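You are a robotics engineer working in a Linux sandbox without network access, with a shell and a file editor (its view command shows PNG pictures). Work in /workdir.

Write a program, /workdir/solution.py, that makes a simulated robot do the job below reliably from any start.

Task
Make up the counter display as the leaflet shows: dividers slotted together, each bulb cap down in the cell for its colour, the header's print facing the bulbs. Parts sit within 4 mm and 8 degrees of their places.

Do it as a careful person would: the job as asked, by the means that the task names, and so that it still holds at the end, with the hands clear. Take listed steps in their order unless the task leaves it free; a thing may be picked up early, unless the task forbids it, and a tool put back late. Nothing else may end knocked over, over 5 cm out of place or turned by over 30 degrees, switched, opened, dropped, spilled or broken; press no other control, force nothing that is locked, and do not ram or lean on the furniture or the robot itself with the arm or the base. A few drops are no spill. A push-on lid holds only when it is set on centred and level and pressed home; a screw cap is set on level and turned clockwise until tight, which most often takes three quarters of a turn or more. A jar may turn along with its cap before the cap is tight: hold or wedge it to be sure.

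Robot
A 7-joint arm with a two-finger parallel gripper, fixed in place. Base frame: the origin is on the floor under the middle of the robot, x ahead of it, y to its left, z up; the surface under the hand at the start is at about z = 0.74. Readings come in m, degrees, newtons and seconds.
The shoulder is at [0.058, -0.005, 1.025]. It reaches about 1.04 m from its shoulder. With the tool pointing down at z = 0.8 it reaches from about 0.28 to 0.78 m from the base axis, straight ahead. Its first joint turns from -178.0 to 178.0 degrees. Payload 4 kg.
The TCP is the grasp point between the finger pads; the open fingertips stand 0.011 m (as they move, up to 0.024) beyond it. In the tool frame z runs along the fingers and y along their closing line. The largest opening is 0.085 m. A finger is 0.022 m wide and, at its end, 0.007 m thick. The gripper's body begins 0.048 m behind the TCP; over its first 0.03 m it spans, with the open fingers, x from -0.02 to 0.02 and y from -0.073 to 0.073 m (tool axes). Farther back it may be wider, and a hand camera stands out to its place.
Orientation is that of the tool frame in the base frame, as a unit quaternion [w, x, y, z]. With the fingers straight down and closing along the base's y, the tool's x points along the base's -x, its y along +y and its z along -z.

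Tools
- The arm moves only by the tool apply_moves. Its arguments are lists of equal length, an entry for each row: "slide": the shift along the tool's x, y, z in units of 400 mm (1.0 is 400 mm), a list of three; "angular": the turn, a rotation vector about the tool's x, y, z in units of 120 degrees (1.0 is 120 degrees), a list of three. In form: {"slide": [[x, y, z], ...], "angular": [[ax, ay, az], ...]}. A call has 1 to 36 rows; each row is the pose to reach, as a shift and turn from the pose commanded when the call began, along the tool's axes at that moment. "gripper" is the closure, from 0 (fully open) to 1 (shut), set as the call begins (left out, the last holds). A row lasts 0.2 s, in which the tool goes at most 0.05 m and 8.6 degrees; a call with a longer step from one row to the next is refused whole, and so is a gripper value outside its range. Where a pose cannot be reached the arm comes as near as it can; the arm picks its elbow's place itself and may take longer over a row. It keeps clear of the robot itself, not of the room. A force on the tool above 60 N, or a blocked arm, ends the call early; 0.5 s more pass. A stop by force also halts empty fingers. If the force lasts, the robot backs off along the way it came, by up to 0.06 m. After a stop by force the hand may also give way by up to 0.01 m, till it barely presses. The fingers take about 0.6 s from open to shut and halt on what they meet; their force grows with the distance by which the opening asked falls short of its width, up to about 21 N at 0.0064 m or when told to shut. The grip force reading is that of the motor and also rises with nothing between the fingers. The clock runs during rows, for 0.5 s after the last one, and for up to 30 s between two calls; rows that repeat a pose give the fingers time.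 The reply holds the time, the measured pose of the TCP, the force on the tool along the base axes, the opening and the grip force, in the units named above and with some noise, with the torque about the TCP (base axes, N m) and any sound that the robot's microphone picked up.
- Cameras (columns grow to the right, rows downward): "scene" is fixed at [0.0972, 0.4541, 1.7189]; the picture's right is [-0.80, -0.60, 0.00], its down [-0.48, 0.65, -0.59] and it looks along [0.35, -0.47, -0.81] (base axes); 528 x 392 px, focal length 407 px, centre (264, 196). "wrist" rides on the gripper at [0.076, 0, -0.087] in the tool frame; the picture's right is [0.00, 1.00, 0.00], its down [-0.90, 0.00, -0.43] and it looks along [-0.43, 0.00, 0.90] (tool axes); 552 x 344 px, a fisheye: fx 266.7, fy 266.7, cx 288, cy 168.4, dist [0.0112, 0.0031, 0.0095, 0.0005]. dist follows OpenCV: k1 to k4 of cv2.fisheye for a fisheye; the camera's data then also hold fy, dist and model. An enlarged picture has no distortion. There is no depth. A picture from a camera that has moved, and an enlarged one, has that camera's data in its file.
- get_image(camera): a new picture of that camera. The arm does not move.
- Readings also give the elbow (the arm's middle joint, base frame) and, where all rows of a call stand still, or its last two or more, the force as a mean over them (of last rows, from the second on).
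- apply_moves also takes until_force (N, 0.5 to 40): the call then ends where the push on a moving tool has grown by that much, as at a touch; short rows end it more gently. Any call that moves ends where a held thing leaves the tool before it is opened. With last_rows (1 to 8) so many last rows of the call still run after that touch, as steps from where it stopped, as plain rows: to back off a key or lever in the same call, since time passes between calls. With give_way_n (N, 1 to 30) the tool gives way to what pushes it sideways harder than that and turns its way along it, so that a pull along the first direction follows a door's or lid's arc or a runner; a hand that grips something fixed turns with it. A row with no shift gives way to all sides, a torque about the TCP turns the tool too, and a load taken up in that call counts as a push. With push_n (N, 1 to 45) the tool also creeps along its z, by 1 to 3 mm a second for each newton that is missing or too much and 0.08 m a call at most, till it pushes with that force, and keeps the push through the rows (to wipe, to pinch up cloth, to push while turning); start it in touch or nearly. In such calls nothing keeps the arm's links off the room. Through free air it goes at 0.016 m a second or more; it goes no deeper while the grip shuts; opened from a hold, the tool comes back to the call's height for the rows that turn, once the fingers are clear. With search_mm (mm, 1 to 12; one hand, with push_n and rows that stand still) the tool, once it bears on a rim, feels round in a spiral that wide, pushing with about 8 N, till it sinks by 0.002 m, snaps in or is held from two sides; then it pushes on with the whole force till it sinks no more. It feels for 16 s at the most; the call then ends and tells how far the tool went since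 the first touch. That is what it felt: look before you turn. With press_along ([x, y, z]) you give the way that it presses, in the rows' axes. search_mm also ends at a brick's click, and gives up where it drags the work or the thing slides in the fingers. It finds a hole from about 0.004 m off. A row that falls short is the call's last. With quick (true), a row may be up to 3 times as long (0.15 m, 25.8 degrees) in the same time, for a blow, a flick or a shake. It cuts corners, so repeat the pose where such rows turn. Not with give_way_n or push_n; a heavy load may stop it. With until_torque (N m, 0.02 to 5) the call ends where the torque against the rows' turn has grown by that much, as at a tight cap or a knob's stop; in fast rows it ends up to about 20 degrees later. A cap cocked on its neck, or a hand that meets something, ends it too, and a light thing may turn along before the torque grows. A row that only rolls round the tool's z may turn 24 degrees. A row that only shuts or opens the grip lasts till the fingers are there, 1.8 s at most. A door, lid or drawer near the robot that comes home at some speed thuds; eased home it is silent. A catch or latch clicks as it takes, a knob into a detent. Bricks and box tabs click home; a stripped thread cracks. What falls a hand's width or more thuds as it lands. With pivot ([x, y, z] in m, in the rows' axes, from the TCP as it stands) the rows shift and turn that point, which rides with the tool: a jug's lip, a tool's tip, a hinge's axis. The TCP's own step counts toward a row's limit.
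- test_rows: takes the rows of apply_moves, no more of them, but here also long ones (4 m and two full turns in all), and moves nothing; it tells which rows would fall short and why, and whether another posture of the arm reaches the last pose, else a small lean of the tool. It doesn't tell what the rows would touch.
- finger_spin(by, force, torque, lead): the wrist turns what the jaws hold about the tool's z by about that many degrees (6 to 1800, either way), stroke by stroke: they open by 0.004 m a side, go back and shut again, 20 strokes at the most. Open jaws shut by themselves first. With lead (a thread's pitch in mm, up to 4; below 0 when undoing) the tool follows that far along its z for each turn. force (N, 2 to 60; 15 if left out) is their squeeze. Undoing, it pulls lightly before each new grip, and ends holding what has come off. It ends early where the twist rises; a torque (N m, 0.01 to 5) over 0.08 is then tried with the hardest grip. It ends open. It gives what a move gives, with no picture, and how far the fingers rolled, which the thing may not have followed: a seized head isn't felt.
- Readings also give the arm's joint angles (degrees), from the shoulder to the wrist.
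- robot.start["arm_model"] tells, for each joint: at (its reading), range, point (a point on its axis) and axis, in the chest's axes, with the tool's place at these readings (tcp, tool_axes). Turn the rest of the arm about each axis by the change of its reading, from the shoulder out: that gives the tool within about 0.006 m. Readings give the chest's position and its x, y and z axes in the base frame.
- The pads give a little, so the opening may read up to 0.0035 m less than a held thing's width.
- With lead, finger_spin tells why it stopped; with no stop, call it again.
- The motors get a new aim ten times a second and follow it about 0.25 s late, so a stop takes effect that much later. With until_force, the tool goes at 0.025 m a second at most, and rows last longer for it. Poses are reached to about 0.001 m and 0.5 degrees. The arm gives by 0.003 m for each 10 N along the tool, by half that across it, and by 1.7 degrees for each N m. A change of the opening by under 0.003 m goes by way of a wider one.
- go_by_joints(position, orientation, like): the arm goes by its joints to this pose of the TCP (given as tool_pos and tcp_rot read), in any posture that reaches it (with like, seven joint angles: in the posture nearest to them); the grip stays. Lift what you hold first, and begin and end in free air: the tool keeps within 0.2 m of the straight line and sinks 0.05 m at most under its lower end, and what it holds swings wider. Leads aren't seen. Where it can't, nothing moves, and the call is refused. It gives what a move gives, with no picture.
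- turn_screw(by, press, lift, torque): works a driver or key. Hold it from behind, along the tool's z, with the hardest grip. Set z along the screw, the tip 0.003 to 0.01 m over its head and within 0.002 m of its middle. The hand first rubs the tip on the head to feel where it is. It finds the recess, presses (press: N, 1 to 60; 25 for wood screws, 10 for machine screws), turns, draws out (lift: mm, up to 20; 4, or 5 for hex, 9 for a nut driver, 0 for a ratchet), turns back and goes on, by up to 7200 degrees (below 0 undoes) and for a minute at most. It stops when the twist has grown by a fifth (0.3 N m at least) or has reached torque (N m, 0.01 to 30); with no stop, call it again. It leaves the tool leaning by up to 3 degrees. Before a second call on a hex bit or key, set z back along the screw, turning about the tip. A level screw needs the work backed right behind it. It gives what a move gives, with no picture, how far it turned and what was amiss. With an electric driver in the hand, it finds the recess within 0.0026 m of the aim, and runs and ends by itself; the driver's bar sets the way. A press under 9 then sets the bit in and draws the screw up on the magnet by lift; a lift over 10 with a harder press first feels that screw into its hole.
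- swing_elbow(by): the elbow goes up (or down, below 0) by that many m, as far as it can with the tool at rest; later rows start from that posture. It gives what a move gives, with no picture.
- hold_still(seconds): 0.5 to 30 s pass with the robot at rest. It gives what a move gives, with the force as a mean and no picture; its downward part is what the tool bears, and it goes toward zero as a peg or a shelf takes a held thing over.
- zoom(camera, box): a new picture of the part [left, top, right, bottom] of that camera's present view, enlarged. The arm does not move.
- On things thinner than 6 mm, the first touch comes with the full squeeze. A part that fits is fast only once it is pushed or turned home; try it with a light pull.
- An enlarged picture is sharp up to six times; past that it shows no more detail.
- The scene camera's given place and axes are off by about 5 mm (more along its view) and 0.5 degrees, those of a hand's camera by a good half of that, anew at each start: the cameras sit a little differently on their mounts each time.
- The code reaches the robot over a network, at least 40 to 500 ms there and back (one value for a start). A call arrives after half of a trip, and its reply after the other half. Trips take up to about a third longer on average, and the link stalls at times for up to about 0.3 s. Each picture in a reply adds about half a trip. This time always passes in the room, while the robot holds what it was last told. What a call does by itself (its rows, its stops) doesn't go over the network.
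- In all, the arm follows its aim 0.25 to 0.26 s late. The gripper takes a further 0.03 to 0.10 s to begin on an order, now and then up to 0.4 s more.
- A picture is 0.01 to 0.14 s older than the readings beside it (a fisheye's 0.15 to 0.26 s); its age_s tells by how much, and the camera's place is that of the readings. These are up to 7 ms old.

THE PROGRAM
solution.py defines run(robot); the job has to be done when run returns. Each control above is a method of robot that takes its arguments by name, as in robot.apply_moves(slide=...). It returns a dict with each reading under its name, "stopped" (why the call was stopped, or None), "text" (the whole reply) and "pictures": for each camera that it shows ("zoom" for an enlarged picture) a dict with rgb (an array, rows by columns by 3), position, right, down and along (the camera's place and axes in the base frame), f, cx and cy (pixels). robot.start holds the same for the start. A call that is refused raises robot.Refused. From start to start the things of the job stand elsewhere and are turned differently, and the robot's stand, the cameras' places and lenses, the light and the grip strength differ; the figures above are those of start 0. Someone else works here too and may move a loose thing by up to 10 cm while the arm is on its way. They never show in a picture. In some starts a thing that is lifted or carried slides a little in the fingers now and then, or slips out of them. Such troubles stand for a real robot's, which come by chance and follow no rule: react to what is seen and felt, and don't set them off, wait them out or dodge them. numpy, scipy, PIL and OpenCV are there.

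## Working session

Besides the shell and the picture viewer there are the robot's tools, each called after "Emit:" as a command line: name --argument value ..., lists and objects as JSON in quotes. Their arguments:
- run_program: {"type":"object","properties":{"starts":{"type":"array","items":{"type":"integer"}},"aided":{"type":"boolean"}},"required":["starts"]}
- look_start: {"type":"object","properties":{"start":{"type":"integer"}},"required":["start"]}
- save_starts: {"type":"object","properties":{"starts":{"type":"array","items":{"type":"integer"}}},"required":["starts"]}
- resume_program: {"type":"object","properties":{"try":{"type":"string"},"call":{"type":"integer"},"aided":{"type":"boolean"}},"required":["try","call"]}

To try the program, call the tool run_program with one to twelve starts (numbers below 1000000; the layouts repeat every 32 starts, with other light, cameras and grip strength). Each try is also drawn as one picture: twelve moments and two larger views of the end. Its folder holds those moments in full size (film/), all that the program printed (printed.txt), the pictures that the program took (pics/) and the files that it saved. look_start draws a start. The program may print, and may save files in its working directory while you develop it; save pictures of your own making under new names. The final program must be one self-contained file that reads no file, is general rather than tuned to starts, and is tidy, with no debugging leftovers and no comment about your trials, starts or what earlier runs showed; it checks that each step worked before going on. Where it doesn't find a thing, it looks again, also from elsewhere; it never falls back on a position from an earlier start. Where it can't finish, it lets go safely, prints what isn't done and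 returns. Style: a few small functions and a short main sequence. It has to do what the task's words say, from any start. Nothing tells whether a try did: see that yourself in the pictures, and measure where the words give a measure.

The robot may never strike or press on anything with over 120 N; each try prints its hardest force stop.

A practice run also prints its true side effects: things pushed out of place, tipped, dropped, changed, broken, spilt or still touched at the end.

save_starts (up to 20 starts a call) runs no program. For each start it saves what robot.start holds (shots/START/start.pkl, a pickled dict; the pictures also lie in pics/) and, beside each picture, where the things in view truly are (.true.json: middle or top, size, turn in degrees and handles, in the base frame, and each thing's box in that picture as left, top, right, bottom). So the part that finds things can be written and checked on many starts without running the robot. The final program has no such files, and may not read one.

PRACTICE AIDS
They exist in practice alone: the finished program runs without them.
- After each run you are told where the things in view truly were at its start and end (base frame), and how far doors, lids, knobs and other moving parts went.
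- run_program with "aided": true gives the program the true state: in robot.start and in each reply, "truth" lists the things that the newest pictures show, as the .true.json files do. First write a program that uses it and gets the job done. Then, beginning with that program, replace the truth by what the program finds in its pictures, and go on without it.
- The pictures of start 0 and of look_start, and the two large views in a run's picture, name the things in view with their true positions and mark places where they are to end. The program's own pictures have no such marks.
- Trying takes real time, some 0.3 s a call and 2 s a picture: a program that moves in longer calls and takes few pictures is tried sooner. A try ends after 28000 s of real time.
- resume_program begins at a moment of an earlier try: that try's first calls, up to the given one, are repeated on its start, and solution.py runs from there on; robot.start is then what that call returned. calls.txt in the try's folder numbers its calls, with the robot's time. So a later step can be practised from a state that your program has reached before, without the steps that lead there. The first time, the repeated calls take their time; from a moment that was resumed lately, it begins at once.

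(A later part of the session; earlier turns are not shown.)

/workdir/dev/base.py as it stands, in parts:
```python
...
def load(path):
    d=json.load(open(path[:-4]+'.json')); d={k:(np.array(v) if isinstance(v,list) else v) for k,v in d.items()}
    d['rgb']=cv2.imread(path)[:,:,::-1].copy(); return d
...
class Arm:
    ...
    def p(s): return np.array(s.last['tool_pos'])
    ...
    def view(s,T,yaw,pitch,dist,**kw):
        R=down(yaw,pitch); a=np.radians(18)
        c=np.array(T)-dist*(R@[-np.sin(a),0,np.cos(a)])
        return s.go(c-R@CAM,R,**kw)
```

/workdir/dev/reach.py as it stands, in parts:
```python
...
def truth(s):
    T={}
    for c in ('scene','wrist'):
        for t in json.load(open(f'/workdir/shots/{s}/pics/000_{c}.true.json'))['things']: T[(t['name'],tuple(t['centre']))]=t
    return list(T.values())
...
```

View /workdir/v/a.png

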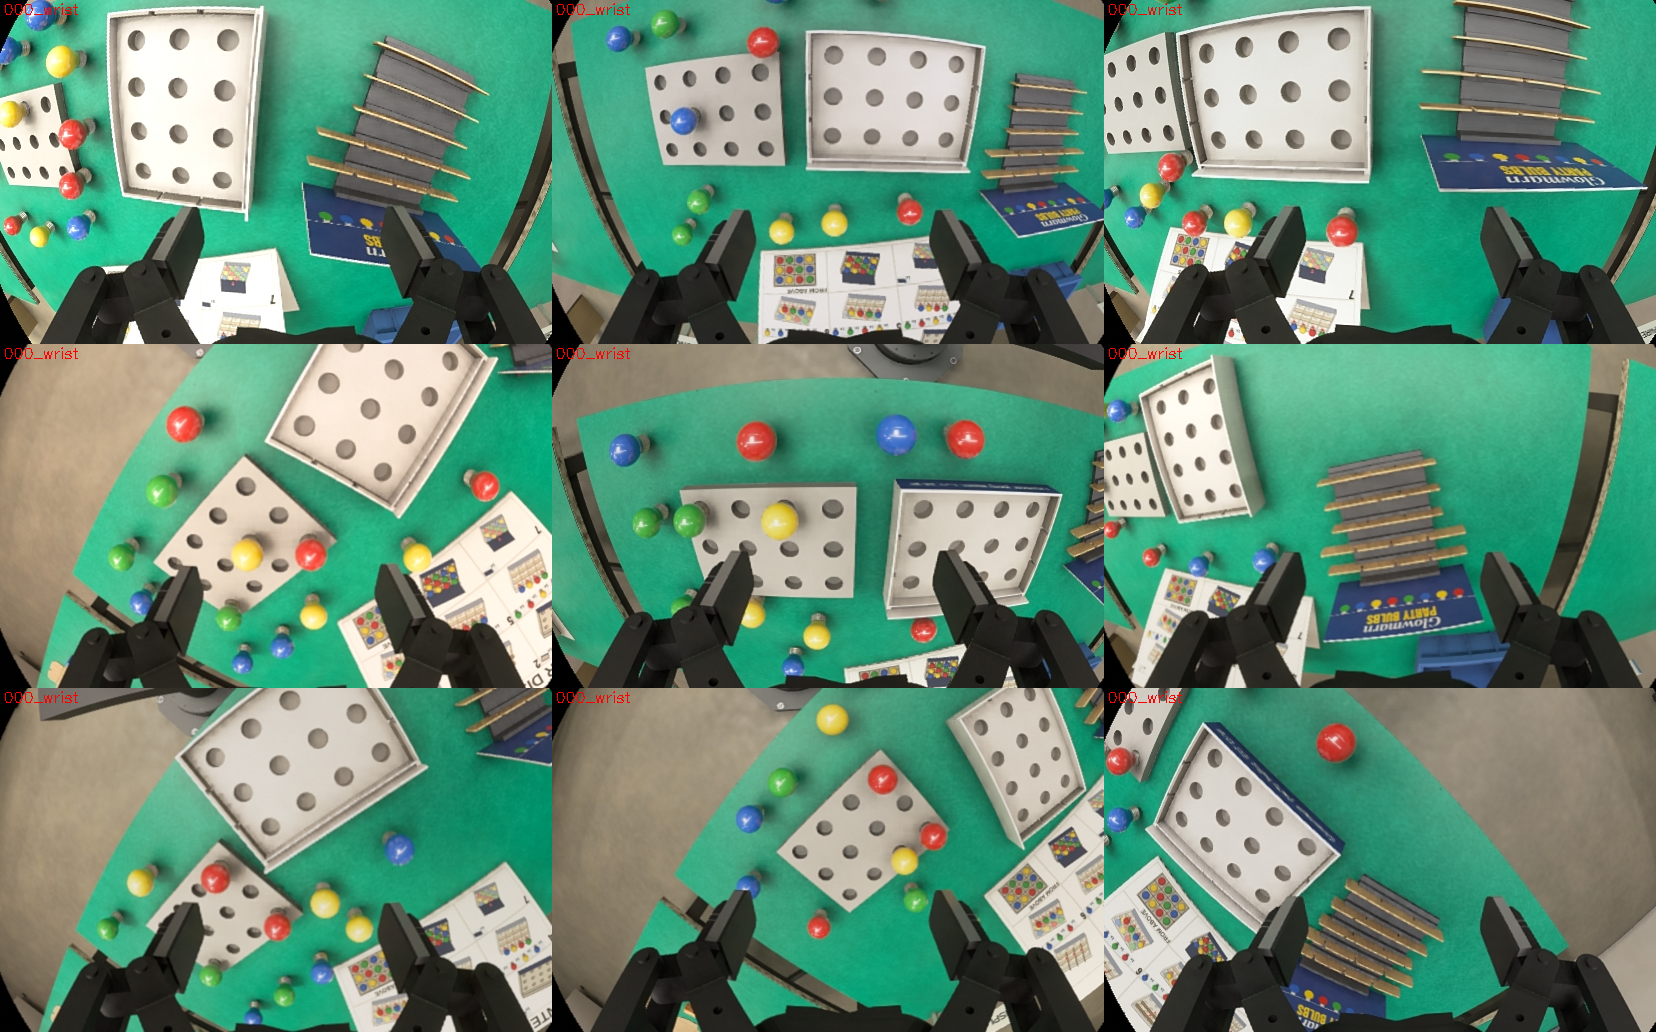

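```bash
mkdir -p /workdir/src && cd /workdir && cat > src/a_head.py <<'EOF'
"""Makes up the counter display: dividers, bulbs by the leaflet's plan, then the header card."""
import itertools

import cv2
import numpy as np
from scipy.spatial.transform import Rotation

UP = np.array([0.0, 0.0, 1.0])
TABLE = 0.74

# The tray's frame lies under the middle of its cells: x along the rows, y toward the header's slot.
CELL, HOLE_RADIUS = 0.062, 0.0136
SEAT, FLOOR, RIM, BACK_RIM = TABLE + 0.004, TABLE + 0.022, TABLE + 0.040, TABLE + 0.058
TRAY_SIDE, TRAY_FRONT, TRAY_BACK, HEADER_SLOT = 0.131, -0.096, 0.104, 0.09825
CELLS = [np.array([(column - 1.5) * CELL, (1 - row) * CELL, 0.0]) for row in range(3) for column in range(4)]

# A card's frame lies in the middle of its top edge, x along it. Sizes are length, thickness, height.
CARD_SIZE = {"long divider": (0.254, 0.0027, 0.026), "short divider": (0.184, 0.0027, 0.026),
             "header": (0.244, 0.0025, 0.150)}
RACK_FOOT = TABLE + 0.008
RACK_SLOTS = {-0.084: "short divider", -0.042: "short divider", 0.0: "short divider",
              0.042: "long divider", 0.084: "long divider", 0.125: "header"}

# A bulb's place is the middle of its globe.
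GLOBE, STEM, CAP_RADIUS = 0.0225, 0.050, 0.013
HUES = {"red": (4, 16), "yellow": (54, 13), "green": (112, 26), "blue": (216, 16)}


class Unfinished(Exception):
    """A step could not be done."""


def turn(axis, degrees):
    return Rotation.from_rotvec(np.asarray(axis, float) * np.radians(degrees)).as_matrix()


def unit(v):
    return v / np.maximum(np.linalg.norm(v, axis=-1, keepdims=True), 1e-12)


def bearing(v):
    return np.degrees(np.arctan2(v[1], v[0]))


def wrap(degrees):
    return (degrees + 180) % 360 - 180


def placed(pose, points):
    """Points of a thing that stands at pose = (x, y, yaw), in the base frame."""
    return np.asarray(points, float) @ turn(UP, pose[2]).T + [pose[0], pose[1], 0.0]

EOF
cat > src/b_view.py <<'EOF'

# ---------------------------------------------------------------- pictures

class View:
    """A picture with its camera. The mount is the camera's shift and turn in its own axes."""

    def __init__(self, picture, mount=np.zeros(6)):
        self.picture = picture
        self.rgb = cv2.GaussianBlur(picture["rgb"].astype(np.float32) / 255, (0, 0), 0.7)
        self.centre = np.array([picture["cx"], picture["cy"]]) - 0.5
        self.remount(mount)

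    def remount(self, mount):
        axes = np.array([self.picture[key] for key in ("right", "down", "along")], float)
        self.origin = self.picture["position"] + mount[:3] @ axes
        self.axes = Rotation.from_rotvec(mount[3:]).as_matrix() @ axes

    def _bend(self, angle):
        return 1 + sum(k * angle ** (2 * i + 2) for i, k in enumerate(self.picture["dist"]))

    def pixels(self, points):
        local = (points - self.origin) @ self.axes.T
        if self.picture.get("model") == "fisheye":
            angle = np.arctan2(np.hypot(local[..., :1], local[..., 1:2]), local[..., 2:])
            flat = unit(local[..., :2]) * angle * self._bend(angle)
        else:
            flat = local[..., :2] / np.maximum(local[..., 2:], 1e-3)
        return flat * self.picture["f"] + self.centre

    def rays(self, pixels):
        flat = (np.asarray(pixels, float) - self.centre) / self.picture["f"]
        if self.picture.get("model") != "fisheye":
            return unit(np.concatenate([flat, np.ones_like(flat[..., :1])], -1)) @ self.axes
        bent = angle = np.linalg.norm(flat, axis=-1, keepdims=True)
        for _ in range(6):
            angle = bent / self._bend(angle)
        return np.concatenate([unit(flat) * np.sin(angle), np.cos(angle)], -1) @ self.axes

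    def at_height(self, pixels, z):
        rays = self.rays(pixels)
        return self.origin + rays * (z - self.origin[2]) / np.minimum(rays[..., 2:], -1e-3)

    def shows(self, pixels, margin=2):
        return ((pixels >= margin) & (pixels < np.array(self.rgb.shape[1::-1]) - margin)).all(-1)

    def sample(self, image, pixels):
        return cv2.remap(image, pixels.astype(np.float32), None, cv2.INTER_LINEAR)

    def from_above(self, image, centre, half, z, step):
        """The image as a square map of the plane at height z, with the place of each map pixel."""
        ticks = np.arange(-round(half / step), round(half / step) + 1) * step
        x, y = np.meshgrid(centre[0] + ticks, centre[1] + ticks)
        places = np.dstack([x, y, np.full_like(x, z)])
        return self.sample(image, self.pixels(places)), places

    def tinted(self, hue, width, saturation=0.25, value=0.2):
        h, s, v = cv2.split(cv2.cvtColor(self.rgb, cv2.COLOR_RGB2HSV))
        return ((np.abs(wrap(h - hue)) < width) & (s > saturation) & (v > value)).astype(np.float32)

    def pale(self):
        grey = self.rgb.min(2)
        return np.minimum(grey / np.percentile(grey, 99), 1.0).astype(np.float32)

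    def tan(self):
        return np.clip(6 * (self.rgb[..., 0] - self.rgb[..., 2]), 0, 1) * self.tinted(35, 13, 0.15)


def box(x0, x1, y0, y1):
    return np.array([[x0, y0], [x1, y0], [x1, y1], [x0, y1]])


def ring(radius, count):
    angles = np.arange(count) * 2 * np.pi / count
    return radius * np.c_[np.cos(angles), np.sin(angles), np.zeros(count)]


def search(view, layers, centre, half, yaws, step=0.002):
    """Lays a pattern over the view near the centre. A layer is (image, height, bright shapes, dark
    shapes). Returns the best fitting separate poses as (contrast, pose), the best first."""
    size = round(0.17 / step)
    maps = [view.from_above(image, centre, half + 0.17, z, step) for image, z, _, _ in layers]
    scores = []
    for yaw in yaws:
        score = 0
        for (plan, _), (_, _, bright, dark) in zip(maps, layers):
            pattern = np.zeros((2 * size + 1, 2 * size + 1), np.float32)
            for sign, shape in [(-1, dark[0])] + [(1, s) for s in bright] + [(-1, s) for s in dark[1:]]:
                corners = shape[:, :2] @ turn(UP, yaw)[:2, :2].T / step + size
                cv2.fillPoly(pattern, [np.round(corners * 16).astype(np.int32)], sign, shift=4)
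            pattern = (pattern > 0) / (pattern > 0).sum() - (pattern < 0) / (pattern < 0).sum()
            score = score + cv2.matchTemplate(plan, pattern.astype(np.float32), cv2.TM_CCORR) / len(layers)
        scores.append(score)
    best, which = np.max(scores, 0), np.argmax(scores, 0)
    places = maps[0][1][size:-size, size:-size]
    found = []
    for _ in range(3):
        at = np.unravel_index(best.argmax(), best.shape)
        found.append((best[at], np.array([*places[at][:2], yaws[which[at]]])))
        best[np.linalg.norm(places - places[at], axis=-1) < 0.15] = -1
    return found


def search_tray(view, centre, half, yaws, step=0.002):
    pale = view.pale()
    face = box(-0.124, 0.124, -0.093, 0.093)
    holes = [cell + ring(HOLE_RADIUS, 12) for cell in CELLS]
    layers = [(pale, FLOOR, [face], [face] + holes), (pale, FLOOR, [face], [face] + holes),
              (pale, RIM, [box(-0.131, 0.131, -0.1, 0.1)], [box(-0.145, 0.145, -0.114, 0.114)])]
    return search(view, layers, centre, half, yaws, step)


def search_rack(view, slots, centre, half, yaws, step=0.002):
    """Finds the rack by the dividers that are still in the given slots."""
    strips = [box(-CARD_SIZE[RACK_SLOTS[y]][0] / 2, CARD_SIZE[RACK_SLOTS[y]][0] / 2, y - 0.005, y + 0.005)
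              for y in slots]
    around = box(-0.14, 0.14, min(slots) - 0.025, max(slots) + 0.025)
    return search(view, [(view.tan(), RACK_FOOT + 0.022, strips, [around])], centre, half, yaws, step)[0]


def spot_bulbs(view, centre=(0.35, 0.1), half=0.8, z=TABLE + STEM):
    """Globe-sized patches of the bulbs' colours, as (colour, place if it stands at height z)."""
    step, found = 0.003, []
    for colour, hue in HUES.items():
        plan, places = view.from_above(view.tinted(*hue), centre, half, z, step)
        plan = cv2.morphologyEx(plan, cv2.MORPH_CLOSE, np.ones((3, 3)))
        inner, outer = (cv2.GaussianBlur(plan, (0, 0), sigma / step) for sigma in (0.012, 0.030))
        score = inner - outer
        for at in zip(*np.nonzero((score > 0.24) & (score == cv2.dilate(score, np.ones((13, 13)))))):
            found.append((colour, places[at], score[at]))
    return found

EOF
cat > dev/lib.py <<'EOF'
import sys,glob,json,types,time,pickle
sys.path.insert(0,'/workdir/dev')
import numpy as np, cv2
from base import load
from reach import truth
def source(): return ''.join(open(f).read() for f in sorted(glob.glob('/workdir/src/[a-z]_*.py')))
def module():
    m=types.ModuleType('sol'); exec(compile(source(),'sol','exec'),m.__dict__); return m
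def shots(): return sorted(int(x.split('/')[-1]) for x in glob.glob('/workdir/shots/*'))
EOF
cat > dev/t_scene.py <<'EOF'
from lib import *
S=module()
for s in shots():
    v=S.View(load(f'/workdir/shots/{s}/pics/000_scene.png')); T=truth(s)
    tr=[t for t in T if 'tray' in t['name']][0]; h=[t for t in T if 'header' in t['name']][0]
    t0=time.time()
    f=S.search_tray(v,(0.35,0.15),0.6,np.arange(0,180,4),0.004)
    t1=time.time()
    r=S.search_rack(v,list(S.RACK_SLOTS)[:5],(0.35,0.15),0.7,np.arange(0,360,4),0.004)
    t2=time.time()
    b=S.spot_bulbs(v)
    rc=S.placed([*h['centre'][:2],h['yaw']],[0,-0.123,0])
    print(s,' '.join('%.2f d%3.0f y%3.0f |'%(c,1000*np.linalg.norm(p[:2]-tr['centre'][:2]),(p[2]-tr['yaw']+90)%180-90) for c,p in f),'rack %.2f d%3.0f y%3.0f'%(r[0],1000*np.linalg.norm(r[1][:2]-rc[:2]),S.wrap(r[1][2]-h['yaw'])),[sum(x[0]==c for x in b) for c in S.HUES],np.sort([x[2] for x in b])[:4].round(2),'%.1f %.1f %.1f'%(t1-t0,t2-t1,time.time()-t2))
EOF
cd dev && python3 t_scene.py
```

```text
0 0.30 d  6 y -2 | 0.24 d301 y -2 | 0.13 d302 y 74 | rack 0.67 d 14 y -1 [3, 8, 3, 12] [0.25 0.25 0.31 0.31] 0.7 0.6 0.2
1 0.29 d345 y  1 | 0.25 d 15 y  1 | 0.13 d557 y-15 | rack 0.61 d 28 y  2 [3, 5, 3, 9] [0.25 0.25 0.26 0.29] 0.6 0.6 0.2
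2 0.28 d 23 y  0 | 0.21 d288 y 12 | 0.14 d287 y 84 | rack 0.69 d 22 y  0 [3, 15, 3, 14] [0.24 0.25 0.25 0.26] 0.7 0.6 0.2
3 0.29 d347 y-85 | 0.27 d  4 y -1 | 0.12 d440 y-73 | rack 0.47 d 15 y  1 [3, 4, 3, 9] [0.24 0.28 0.28 0.31] 0.7 0.6 0.2
4 0.37 d  1 y  0 | 0.26 d298 y -8 | 0.14 d397 y-12 | rack 0.51 d 12 y  1 [3, 14, 3, 10] [0.24 0.24 0.25 0.26] 0.6 0.5 0.2
5 0.31 d  5 y -1 | 0.27 d295 y -1 | 0.13 d362 y-85 | rack 0.78 d  7 y -1 [3, 17, 2, 12] [0.25 0.25 0.25 0.26] 0.6 0.5 0.2
6 0.29 d302 y  3 | 0.29 d 12 y -1 | 0.13 d159 y-89 | rack 0.56 d 17 y  2 [3, 4, 3, 8] [0.24 0.25 0.29 0.31] 0.6 0.5 0.2
7 0.31 d  7 y  1 | 0.26 d285 y  1 | 0.14 d314 y 89 | rack 0.76 d  9 y  0 [3, 6, 3, 11] [0.26 0.3  0.33 0.33] 0.6 0.5 0.2
8 0.29 d332 y -7 | 0.29 d  6 y  1 | 0.14 d661 y-31 | rack 0.50 d 24 y -1 [3, 8, 3, 12] [0.25 0.25 0.25 0.26] 0.6 0.4 0.2
9 0.26 d 13 y -2 | 0.26 d298 y -2 | 0.13 d384 y 42 | rack 0.75 d 12 y  2 [5, 13, 5, 11] [0.24 0.25 0.27 0.28] 0.6 0.5 0.2
10 0.35 d  5 y -1 | 0.22 d390 y-89 | 0.13 d381 y-25 | rack 0.72 d  5 y -1 [4, 14, 4, 11] [0.24 0.24 0.24 0.25] 0.6 0.5 0.2
11 0.27 d296 y  3 | 0.24 d  9 y -1 | 0.12 d151 y 83 | rack 0.67 d 15 y -1 [6, 25, 3, 22] [0.24 0.24 0.24 0.25] 0.7 0.6 0.2
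12 0.32 d 17 y  1 | 0.25 d335 y-15 | 0.13 d343 y-59 | rack 0.76 d  8 y -2 [3, 11, 3, 11] [0.24 0.25 0.27 0.3 ] 0.6 0.5 0.2
13 0.31 d  7 y  1 | 0.28 d311 y  9 | 0.13 d391 y 73 | rack 0.71 d  4 y -2 [3, 25, 3, 16] [0.24 0.25 0.25 0.27] 0.7 0.6 0.2
14 0.33 d 16 y -1 | 0.31 d320 y-89 | 0.12 d144 y-89 | rack 0.76 d  7 y  0 [3, 18, 3, 10] [0.25 0.25 0.27 0.28] 0.7 0.5 0.2
15 0.29 d 14 y  1 | 0.28 d322 y -3 | 0.16 d327 y -7 | rack 0.47 d 19 y -1 [3, 28, 3, 9] [0.24 0.25 0.26 0.26] 0.7 0.5 0.2
16 0.29 d 13 y  0 | 0.27 d327 y 80 | 0.12 d337 y-84 | rack 0.73 d 18 y -2 [3, 16, 2, 11] [0.25 0.27 0.28 0.29] 0.6 0.4 0.2
17 0.26 d  6 y -2 | 0.23 d292 y  2 | 0.13 d454 y 22 | rack 0.77 d  5 y  0 [4, 20, 3, 17] [0.24 0.25 0.25 0.29] 0.7 0.5 0.2
18 0.30 d 12 y  2 | 0.22 d232 y-90 | 0.14 d274 y-82 | rack 0.68 d 19 y  1 [4, 13, 3, 8] [0.24 0.25 0.26 0.28] 0.6 0.4 0.2
19 0.34 d  3 y  1 | 0.30 d360 y-87 | 0.13 d369 y -3 | rack 0.56 d  4 y  3 [3, 10, 3, 7] [0.27 0.28 0.29 0.32] 0.6 0.5 0.2
20 0.32 d 10 y  1 | 0.29 d345 y-87 | 0.15 d411 y  5 | rack 0.70 d  1 y -1 [3, 14, 3, 11] [0.25 0.26 0.27 0.29] 0.6 0.6 0.2
21 0.27 d311 y 85 | 0.26 d 16 y  1 | 0.13 d389 y 77 | rack 0.67 d 23 y  1 [3, 9, 3, 18] [0.24 0.24 0.25 0.27] 0.7 0.6 0.2
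22 0.29 d 30 y  1 | 0.27 d295 y 81 | 0.13 d446 y 77 | rack 0.72 d 30 y -1 [3, 6, 3, 14] [0.25 0.27 0.28 0.3 ] 0.7 0.6 0.2
23 0.31 d 26 y -2 | 0.31 d351 y -2 | 0.12 d371 y-38 | rack 0.77 d 17 y  2 [4, 6, 3, 11] [0.25 0.29 0.3  0.31] 0.8 0.7 0.2
24 0.31 d303 y  1 | 0.29 d  9 y  1 | 0.14 d155 y 89 | rack 0.67 d 10 y -2 [3, 26, 3, 8] [0.25 0.25 0.26 0.26] 0.7 0.6 0.2
25 0.29 d315 y 10 | 0.29 d 10 y -2 | 0.13 d392 y-22 | rack 0.67 d 21 y  0 [3, 10, 3, 8] [0.27 0.27 0.28 0.34] 0.8 0.5 0.2
26 0.28 d  9 y  1 | 0.23 d299 y  1 | 0.11 d392 y 65 | rack 0.67 d 14 y -1 [3, 8, 3, 8] [0.24 0.25 0.27 0.29] 0.7 0.6 0.2
27 0.31 d328 y-89 | 0.31 d 12 y -1 | 0.13 d304 y 71 | rack 0.75 d 15 y  2 [3, 8, 3, 9] [0.25 0.26 0.29 0.29] 0.7 0.6 0.2
28 0.31 d335 y 87 | 0.30 d  7 y -1 | 0.15 d425 y -5 | rack 0.69 d 16 y -1 [3, 28, 3, 7] [0.24 0.25 0.25 0.27] 0.8 0.7 0.2
29 0.31 d  8 y  1 | 0.25 d282 y  5 | 0.11 d395 y 73 | rack 0.75 d 12 y -1 [3, 12, 3, 10] [0.26 0.26 0.28 0.31] 0.8 0.5 0.2
30 0.26 d379 y  5 | 0.22 d  9 y  1 | 0.13 d313 y 25 | rack 0.57 d 16 y -3 [4, 16, 3, 8] [0.24 0.25 0.25 0.25] 0.8 0.6 0.2
31 0.32 d320 y -2 | 0.29 d  8 y  2 | 0.15 d342 y-10 | rack 0.52 d 11 y  0 [3, 6, 3, 8] [0.27 0.3  0.32 0.34] 0.7 0.5 0.2
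33 0.27 d325 y  1 | 0.16 d 50 y  1 | 0.14 d298 y-15 | rack 0.45 d  9 y  2 [2, 8, 3, 6] [0.27 0.33 0.34 0.35] 0.7 0.6 0.2
34 0.28 d  4 y  0 | 0.28 d325 y 12 | 0.13 d286 y  8 | rack 0.79 d  7 y  0 [3, 10, 3, 10] [0.24 0.25 0.28 0.33] 0.8 0.6 0.2
56 0.32 d289 y  1 | 0.29 d 23 y  1 | 0.15 d142 y 89 | rack 0.70 d 12 y -2 [3, 3, 3, 7] [0.4  0.42 0.42 0.43] 0.8 0.6 0.2
65 0.30 d 18 y  1 | 0.23 d303 y  1 | 0.12 d282 y 45 | rack 0.60 d 26 y -2 [3, 5, 3, 9] [0.28 0.31 0.35 0.37] 0.8 0.7 0.2
```

```bash
cd /workdir/dev && cat > t_leaf.py <<'EOF'
from lib import *
S=module()
c=np.load('../v/cal0.npy')[6:]
D='../runs/003_start0/pics/'
def blobs(v,box):
    out=[]
    for col,h in S.HUES.items():
        n,_,st,ce=cv2.connectedComponentsWithStats(v.tinted(*h,0.35).astype(np.uint8),connectivity=4)
        out+=[(col,ce[i],st[i,4]) for i in range(1,n) if st[i,4]>20 and box[0]<ce[i][0]<box[2] and box[1]<ce[i][1]<box[3]]
    return out
def tri(*obs):
    A=np.zeros((3,3));b=np.zeros(3)
    for v,uv in obs:
        d=v.rays(np.array(uv,float)); M=np.eye(3)-np.outer(d,d); A+=M;b+=M@v.origin
    return np.linalg.solve(A,b)
v1=S.View(load(D+'011_zoom.png'),c); v2=S.View(load(D+'008_zoom.png'),c); v3=S.View(load(D+'004_zoom.png')); v4=S.View(load(D+'001_zoom.png')); v5=S.View(load(D+'010_wrist.png'),c)
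b1=blobs(v1,(85,275,195,360)); b3=blobs(v3,(285,115,460,290))
print([(a,b.round(1),c) for a,b,c in b3])
near=lambda B,p: min(B,key=lambda b:np.linalg.norm(b[1]-p))[1]
P=[tri((v1,near(b1,p)),(v3,near(b3,np.array(q)/1.5))) for p,q in (((177,344),(468,304)),((98,342),(595,206)),((180,294),(522,401)),((101,291),(645,303)))]
print(np.array(P), np.linalg.norm(P[1]-P[0])/3,np.linalg.norm(P[2]-P[0])/2, np.degrees(np.arcsin((P[0][2]-P[2][2])/np.linalg.norm(P[2]-P[0]))))
C=[tri((v5,p),(v4,np.array(q)/1.5)) for p,q in (((160,79),(697,326)),((441,94),(330,640)))]
print(C)
yaw=S.bearing(P[1]-P[0]); mid=np.mean(P,0); R=S.turn(S.UP,yaw); n=np.cross(P[1]-P[0],P[0]-P[2])
print(yaw,mid)
for v,uv in ((v4,np.array((90,305))/1.5),(v4,np.array((546,22))/1.5),(v4,np.array((697,326))/1.5),(v5,(441,94)),(v5,(160,79))):
    d=v.rays(np.array(uv,float)); X=v.origin+d*((mid-v.origin)@n)/(d@n); print(((X-[mid[0],mid[1],.74])@R).round(4))
EOF
python3 t_leaf.py
```

```text
[('red', array([340.4, 180.6]), np.int32(543)), ('red', array([385.7, 191.2]), np.int32(520)), ('red', array([429.5, 201.4]), np.int32(490)), ('yellow', array([368.5, 158.9]), np.int32(554)), ('yellow', array([413. , 169.7]), np.int32(521)), ('yellow', array([347.4, 266.7]), np.int32(548)), ('green', array([311.9, 202.6]), np.int32(517)), ('green', array([358. , 212.9]), np.int32(496)), ('green', array([402.5, 222.9]), np.int32(474)), ('blue', array([396.3, 137.5]), np.int32(458)), ('blue', array([329.7, 234.9]), np.int32(482)), ('blue', array([375.2, 244.6]), np.int32(456))]
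[[ 0.7625 -0.0804  0.7968]
 [ 0.7573 -0.1439  0.7979]
 [ 0.7449 -0.0813  0.7547]
 [ 0.7424 -0.1472  0.7523]] 0.0212268090781929 0.02284808806153691 67.30385991286576
[array([ 0.726 , -0.1884,  0.7347]), array([0.7498, 0.2444, 0.7316])]
-94.64992152701018 [ 0.7518 -0.1132  0.7754]
[-0.3514  0.1035  0.2792]
[0.0578 0.1016 0.2815]
[ 0.0777 -0.0187 -0.0084]
[-0.3665 -0.0198 -0.0185]
[ 0.0788 -0.0177 -0.006 ]
```

```bash
cd /workdir; ls; ls src dev runs; cat src/a_head.py; cat src/b_view.py
```

```text
dev
mont.py
pics
runs
shots
solution.py
src
start0
v
dev:
__pycache__
base.py
cal1.py
col.py
div1.py
lib.py
reach.py
t_leaf.py
t_scene.py

runs:
003_start0
004_start0
006_start0
007_start0
008_start0

src:
a_head.py
b_view.py
"""Makes up the counter display: dividers, bulbs by the leaflet's plan, then the header card."""
import itertools

import cv2
import numpy as np
from scipy.spatial.transform import Rotation

UP = np.array([0.0, 0.0, 1.0])
TABLE = 0.74

# The tray's frame lies under the middle of its cells: x along the rows, y toward the header's slot.
CELL, HOLE_RADIUS = 0.062, 0.0136
SEAT, FLOOR, RIM, BACK_RIM = TABLE + 0.004, TABLE + 0.022, TABLE + 0.040, TABLE + 0.058
TRAY_SIDE, TRAY_FRONT, TRAY_BACK, HEADER_SLOT = 0.131, -0.096, 0.104, 0.09825
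CELLS = [np.array([(column - 1.5) * CELL, (1 - row) * CELL, 0.0]) for row in range(3) for column in range(4)]

# A card's frame lies in the middle of its top edge, x along it. Sizes are length, thickness, height.
CARD_SIZE = {"long divider": (0.254, 0.0027, 0.026), "short divider": (0.184, 0.0027, 0.026),
             "header": (0.244, 0.0025, 0.150)}
RACK_FOOT = TABLE + 0.008
RACK_SLOTS = {-0.084: "short divider", -0.042: "short divider", 0.0: "short divider",
              0.042: "long divider", 0.084: "long divider", 0.125: "header"}

# A bulb's place is the middle of its globe.
GLOBE, STEM, CAP_RADIUS = 0.0225, 0.050, 0.013
HUES = {"red": (4, 16), "yellow": (54, 13), "green": (112, 26), "blue": (216, 16)}


class Unfinished(Exception):
    """A step could not be done."""


def turn(axis, degrees):
    return Rotation.from_rotvec(np.asarray(axis, float) * np.radians(degrees)).as_matrix()


def unit(v):
    return v / np.maximum(np.linalg.norm(v, axis=-1, keepdims=True), 1e-12)


def bearing(v):
    return np.degrees(np.arctan2(v[1], v[0]))


def wrap(degrees):
    return (degrees + 180) % 360 - 180


def placed(pose, points):
    """Points of a thing that stands at pose = (x, y, yaw), in the base frame."""
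    return np.asarray(points, float) @ turn(UP, pose[2]).T + [pose[0], pose[1], 0.0]


# ---------------------------------------------------------------- pictures

class View:
    """A picture with its camera. The mount is the camera's shift and turn in its own axes."""

    def __init__(self, picture, mount=np.zeros(6)):
        self.picture = picture
        self.rgb = cv2.GaussianBlur(picture["rgb"].astype(np.float32) / 255, (0, 0), 0.7)
        self.centre = np.array([picture["cx"], picture["cy"]]) - 0.5
        self.remount(mount)

    def remount(self, mount):
        axes = np.array([self.picture[key] for key in ("right", "down", "along")], float)
        self.origin = self.picture["position"] + mount[:3] @ axes
        self.axes = Rotation.from_rotvec(mount[3:]).as_matrix() @ axes

    def _bend(self, angle):
        return 1 + sum(k * angle ** (2 * i + 2) for i, k in enumerate(self.picture["dist"]))

    def pixels(self, points):
        local = (points - self.origin) @ self.axes.T
        if self.picture.get("model") == "fisheye":
            angle = np.arctan2(np.hypot(local[..., :1], local[..., 1:2]), local[..., 2:])
            flat = unit(local[..., :2]) * angle * self._bend(angle)
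        else:
            flat = local[..., :2] / np.maximum(local[..., 2:], 1e-3)
        return flat * self.picture["f"] + self.centre

    def rays(self, pixels):
        flat = (np.asarray(pixels, float) - self.centre) / self.picture["f"]
        if self.picture.get("model") != "fisheye":
            return unit(np.concatenate([flat, np.ones_like(flat[..., :1])], -1)) @ self.axes
        bent = angle = np.linalg.norm(flat, axis=-1, keepdims=True)
        for _ in range(6):
            angle = bent / self._bend(angle)
        return np.concatenate([unit(flat) * np.sin(angle), np.cos(angle)], -1) @ self.axes

    def at_height(self, pixels, z):
        rays = self.rays(pixels)
        return self.origin + rays * (z - self.origin[2]) / np.minimum(rays[..., 2:], -1e-3)

    def shows(self, pixels, margin=2):
        return ((pixels >= margin) & (pixels < np.array(self.rgb.shape[1::-1]) - margin)).all(-1)

    def sample(self, image, pixels):
        return cv2.remap(image, pixels.astype(np.float32), None, cv2.INTER_LINEAR)

    def from_above(self, image, centre, half, z, step):
        """The image as a square map of the plane at height z, with the place of each map pixel."""
        ticks = np.arange(-round(half / step), round(half / step) + 1) * step
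        x, y = np.meshgrid(centre[0] + ticks, centre[1] + ticks)
        places = np.dstack([x, y, np.full_like(x, z)])
        return self.sample(image, self.pixels(places)), places

    def tinted(self, hue, width, saturation=0.25, value=0.2):
        h, s, v = cv2.split(cv2.cvtColor(self.rgb, cv2.COLOR_RGB2HSV))
        return ((np.abs(wrap(h - hue)) < width) & (s > saturation) & (v > value)).astype(np.float32)

    def pale(self):
        grey = self.rgb.min(2)
        return np.minimum(grey / np.percentile(grey, 99), 1.0).astype(np.float32)

    def tan(self):
        return np.clip(6 * (self.rgb[..., 0] - self.rgb[..., 2]), 0, 1) * self.tinted(35, 13, 0.15)


def box(x0, x1, y0, y1):
    return np.array([[x0, y0], [x1, y0], [x1, y1], [x0, y1]])


def ring(radius, count):
    angles = np.arange(count) * 2 * np.pi / count
    return radius * np.c_[np.cos(angles), np.sin(angles), np.zeros(count)]


def search(view, layers, centre, half, yaws, step=0.002):
    """Lays a pattern over the view near the centre. A layer is (image, height, bright shapes, dark
    shapes). Returns the best fitting separate poses as (contrast, pose), the best first."""
    size = round(0.17 / step)
    maps = [view.from_above(image, centre, half + 0.17, z, step) for image, z, _, _ in layers]
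    scores = []
    for yaw in yaws:
        score = 0
        for (plan, _), (_, _, bright, dark) in zip(maps, layers):
            pattern = np.zeros((2 * size + 1, 2 * size + 1), np.float32)
            for sign, shape in [(-1, dark[0])] + [(1, s) for s in bright] + [(-1, s) for s in dark[1:]]:
                corners = shape[:, :2] @ turn(UP, yaw)[:2, :2].T / step + size
                cv2.fillPoly(pattern, [np.round(corners * 16).astype(np.int32)], sign, shift=4)
            pattern = (pattern > 0) / (pattern > 0).sum() - (pattern < 0) / (pattern < 0).sum()
            score = score + cv2.matchTemplate(plan, pattern.astype(np.float32), cv2.TM_CCORR) / len(layers)
        scores.append(score)
    best, which = np.max(scores, 0), np.argmax(scores, 0)
    places = maps[0][1][size:-size, size:-size]
    found = []
    for _ in range(3):
        at = np.unravel_index(best.argmax(), best.shape)
        found.append((best[at], np.array([*places[at][:2], yaws[which[at]]])))
        best[np.linalg.norm(places - places[at], axis=-1) < 0.15] = -1
    return found


def search_tray(view, centre, half, yaws, step=0.002):
    pale = view.pale()
    face = box(-0.124, 0.124, -0.093, 0.093)
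    holes = [cell + ring(HOLE_RADIUS, 12) for cell in CELLS]
    layers = [(pale, FLOOR, [face], [face] + holes), (pale, FLOOR, [face], [face] + holes),
              (pale, RIM, [box(-0.131, 0.131, -0.1, 0.1)], [box(-0.145, 0.145, -0.114, 0.114)])]
    return search(view, layers, centre, half, yaws, step)


def search_rack(view, slots, centre, half, yaws, step=0.002):
    """Finds the rack by the dividers that are still in the given slots."""
    strips = [box(-CARD_SIZE[RACK_SLOTS[y]][0] / 2, CARD_SIZE[RACK_SLOTS[y]][0] / 2, y - 0.005, y + 0.005)
              for y in slots]
    around = box(-0.14, 0.14, min(slots) - 0.025, max(slots) + 0.025)
    return search(view, [(view.tan(), RACK_FOOT + 0.022, strips, [around])], centre, half, yaws, step)[0]


def spot_bulbs(view, centre=(0.35, 0.1), half=0.8, z=TABLE + STEM):
    """Globe-sized patches of the bulbs' colours, as (colour, place if it stands at height z)."""
    step, found = 0.003, []
    for colour, hue in HUES.items():
        plan, places = view.from_above(view.tinted(*hue), centre, half, z, step)
        plan = cv2.morphologyEx(plan, cv2.MORPH_CLOSE, np.ones((3, 3)))
        inner, outer = (cv2.GaussianBlur(plan, (0, 0), sigma / step) for sigma in (0.012, 0.030))
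        score = inner - outer
        for at in zip(*np.nonzero((score > 0.24) & (score == cv2.dilate(score, np.ones((13, 13)))))):
            found.append((colour, places[at], score[at]))
    return found
```

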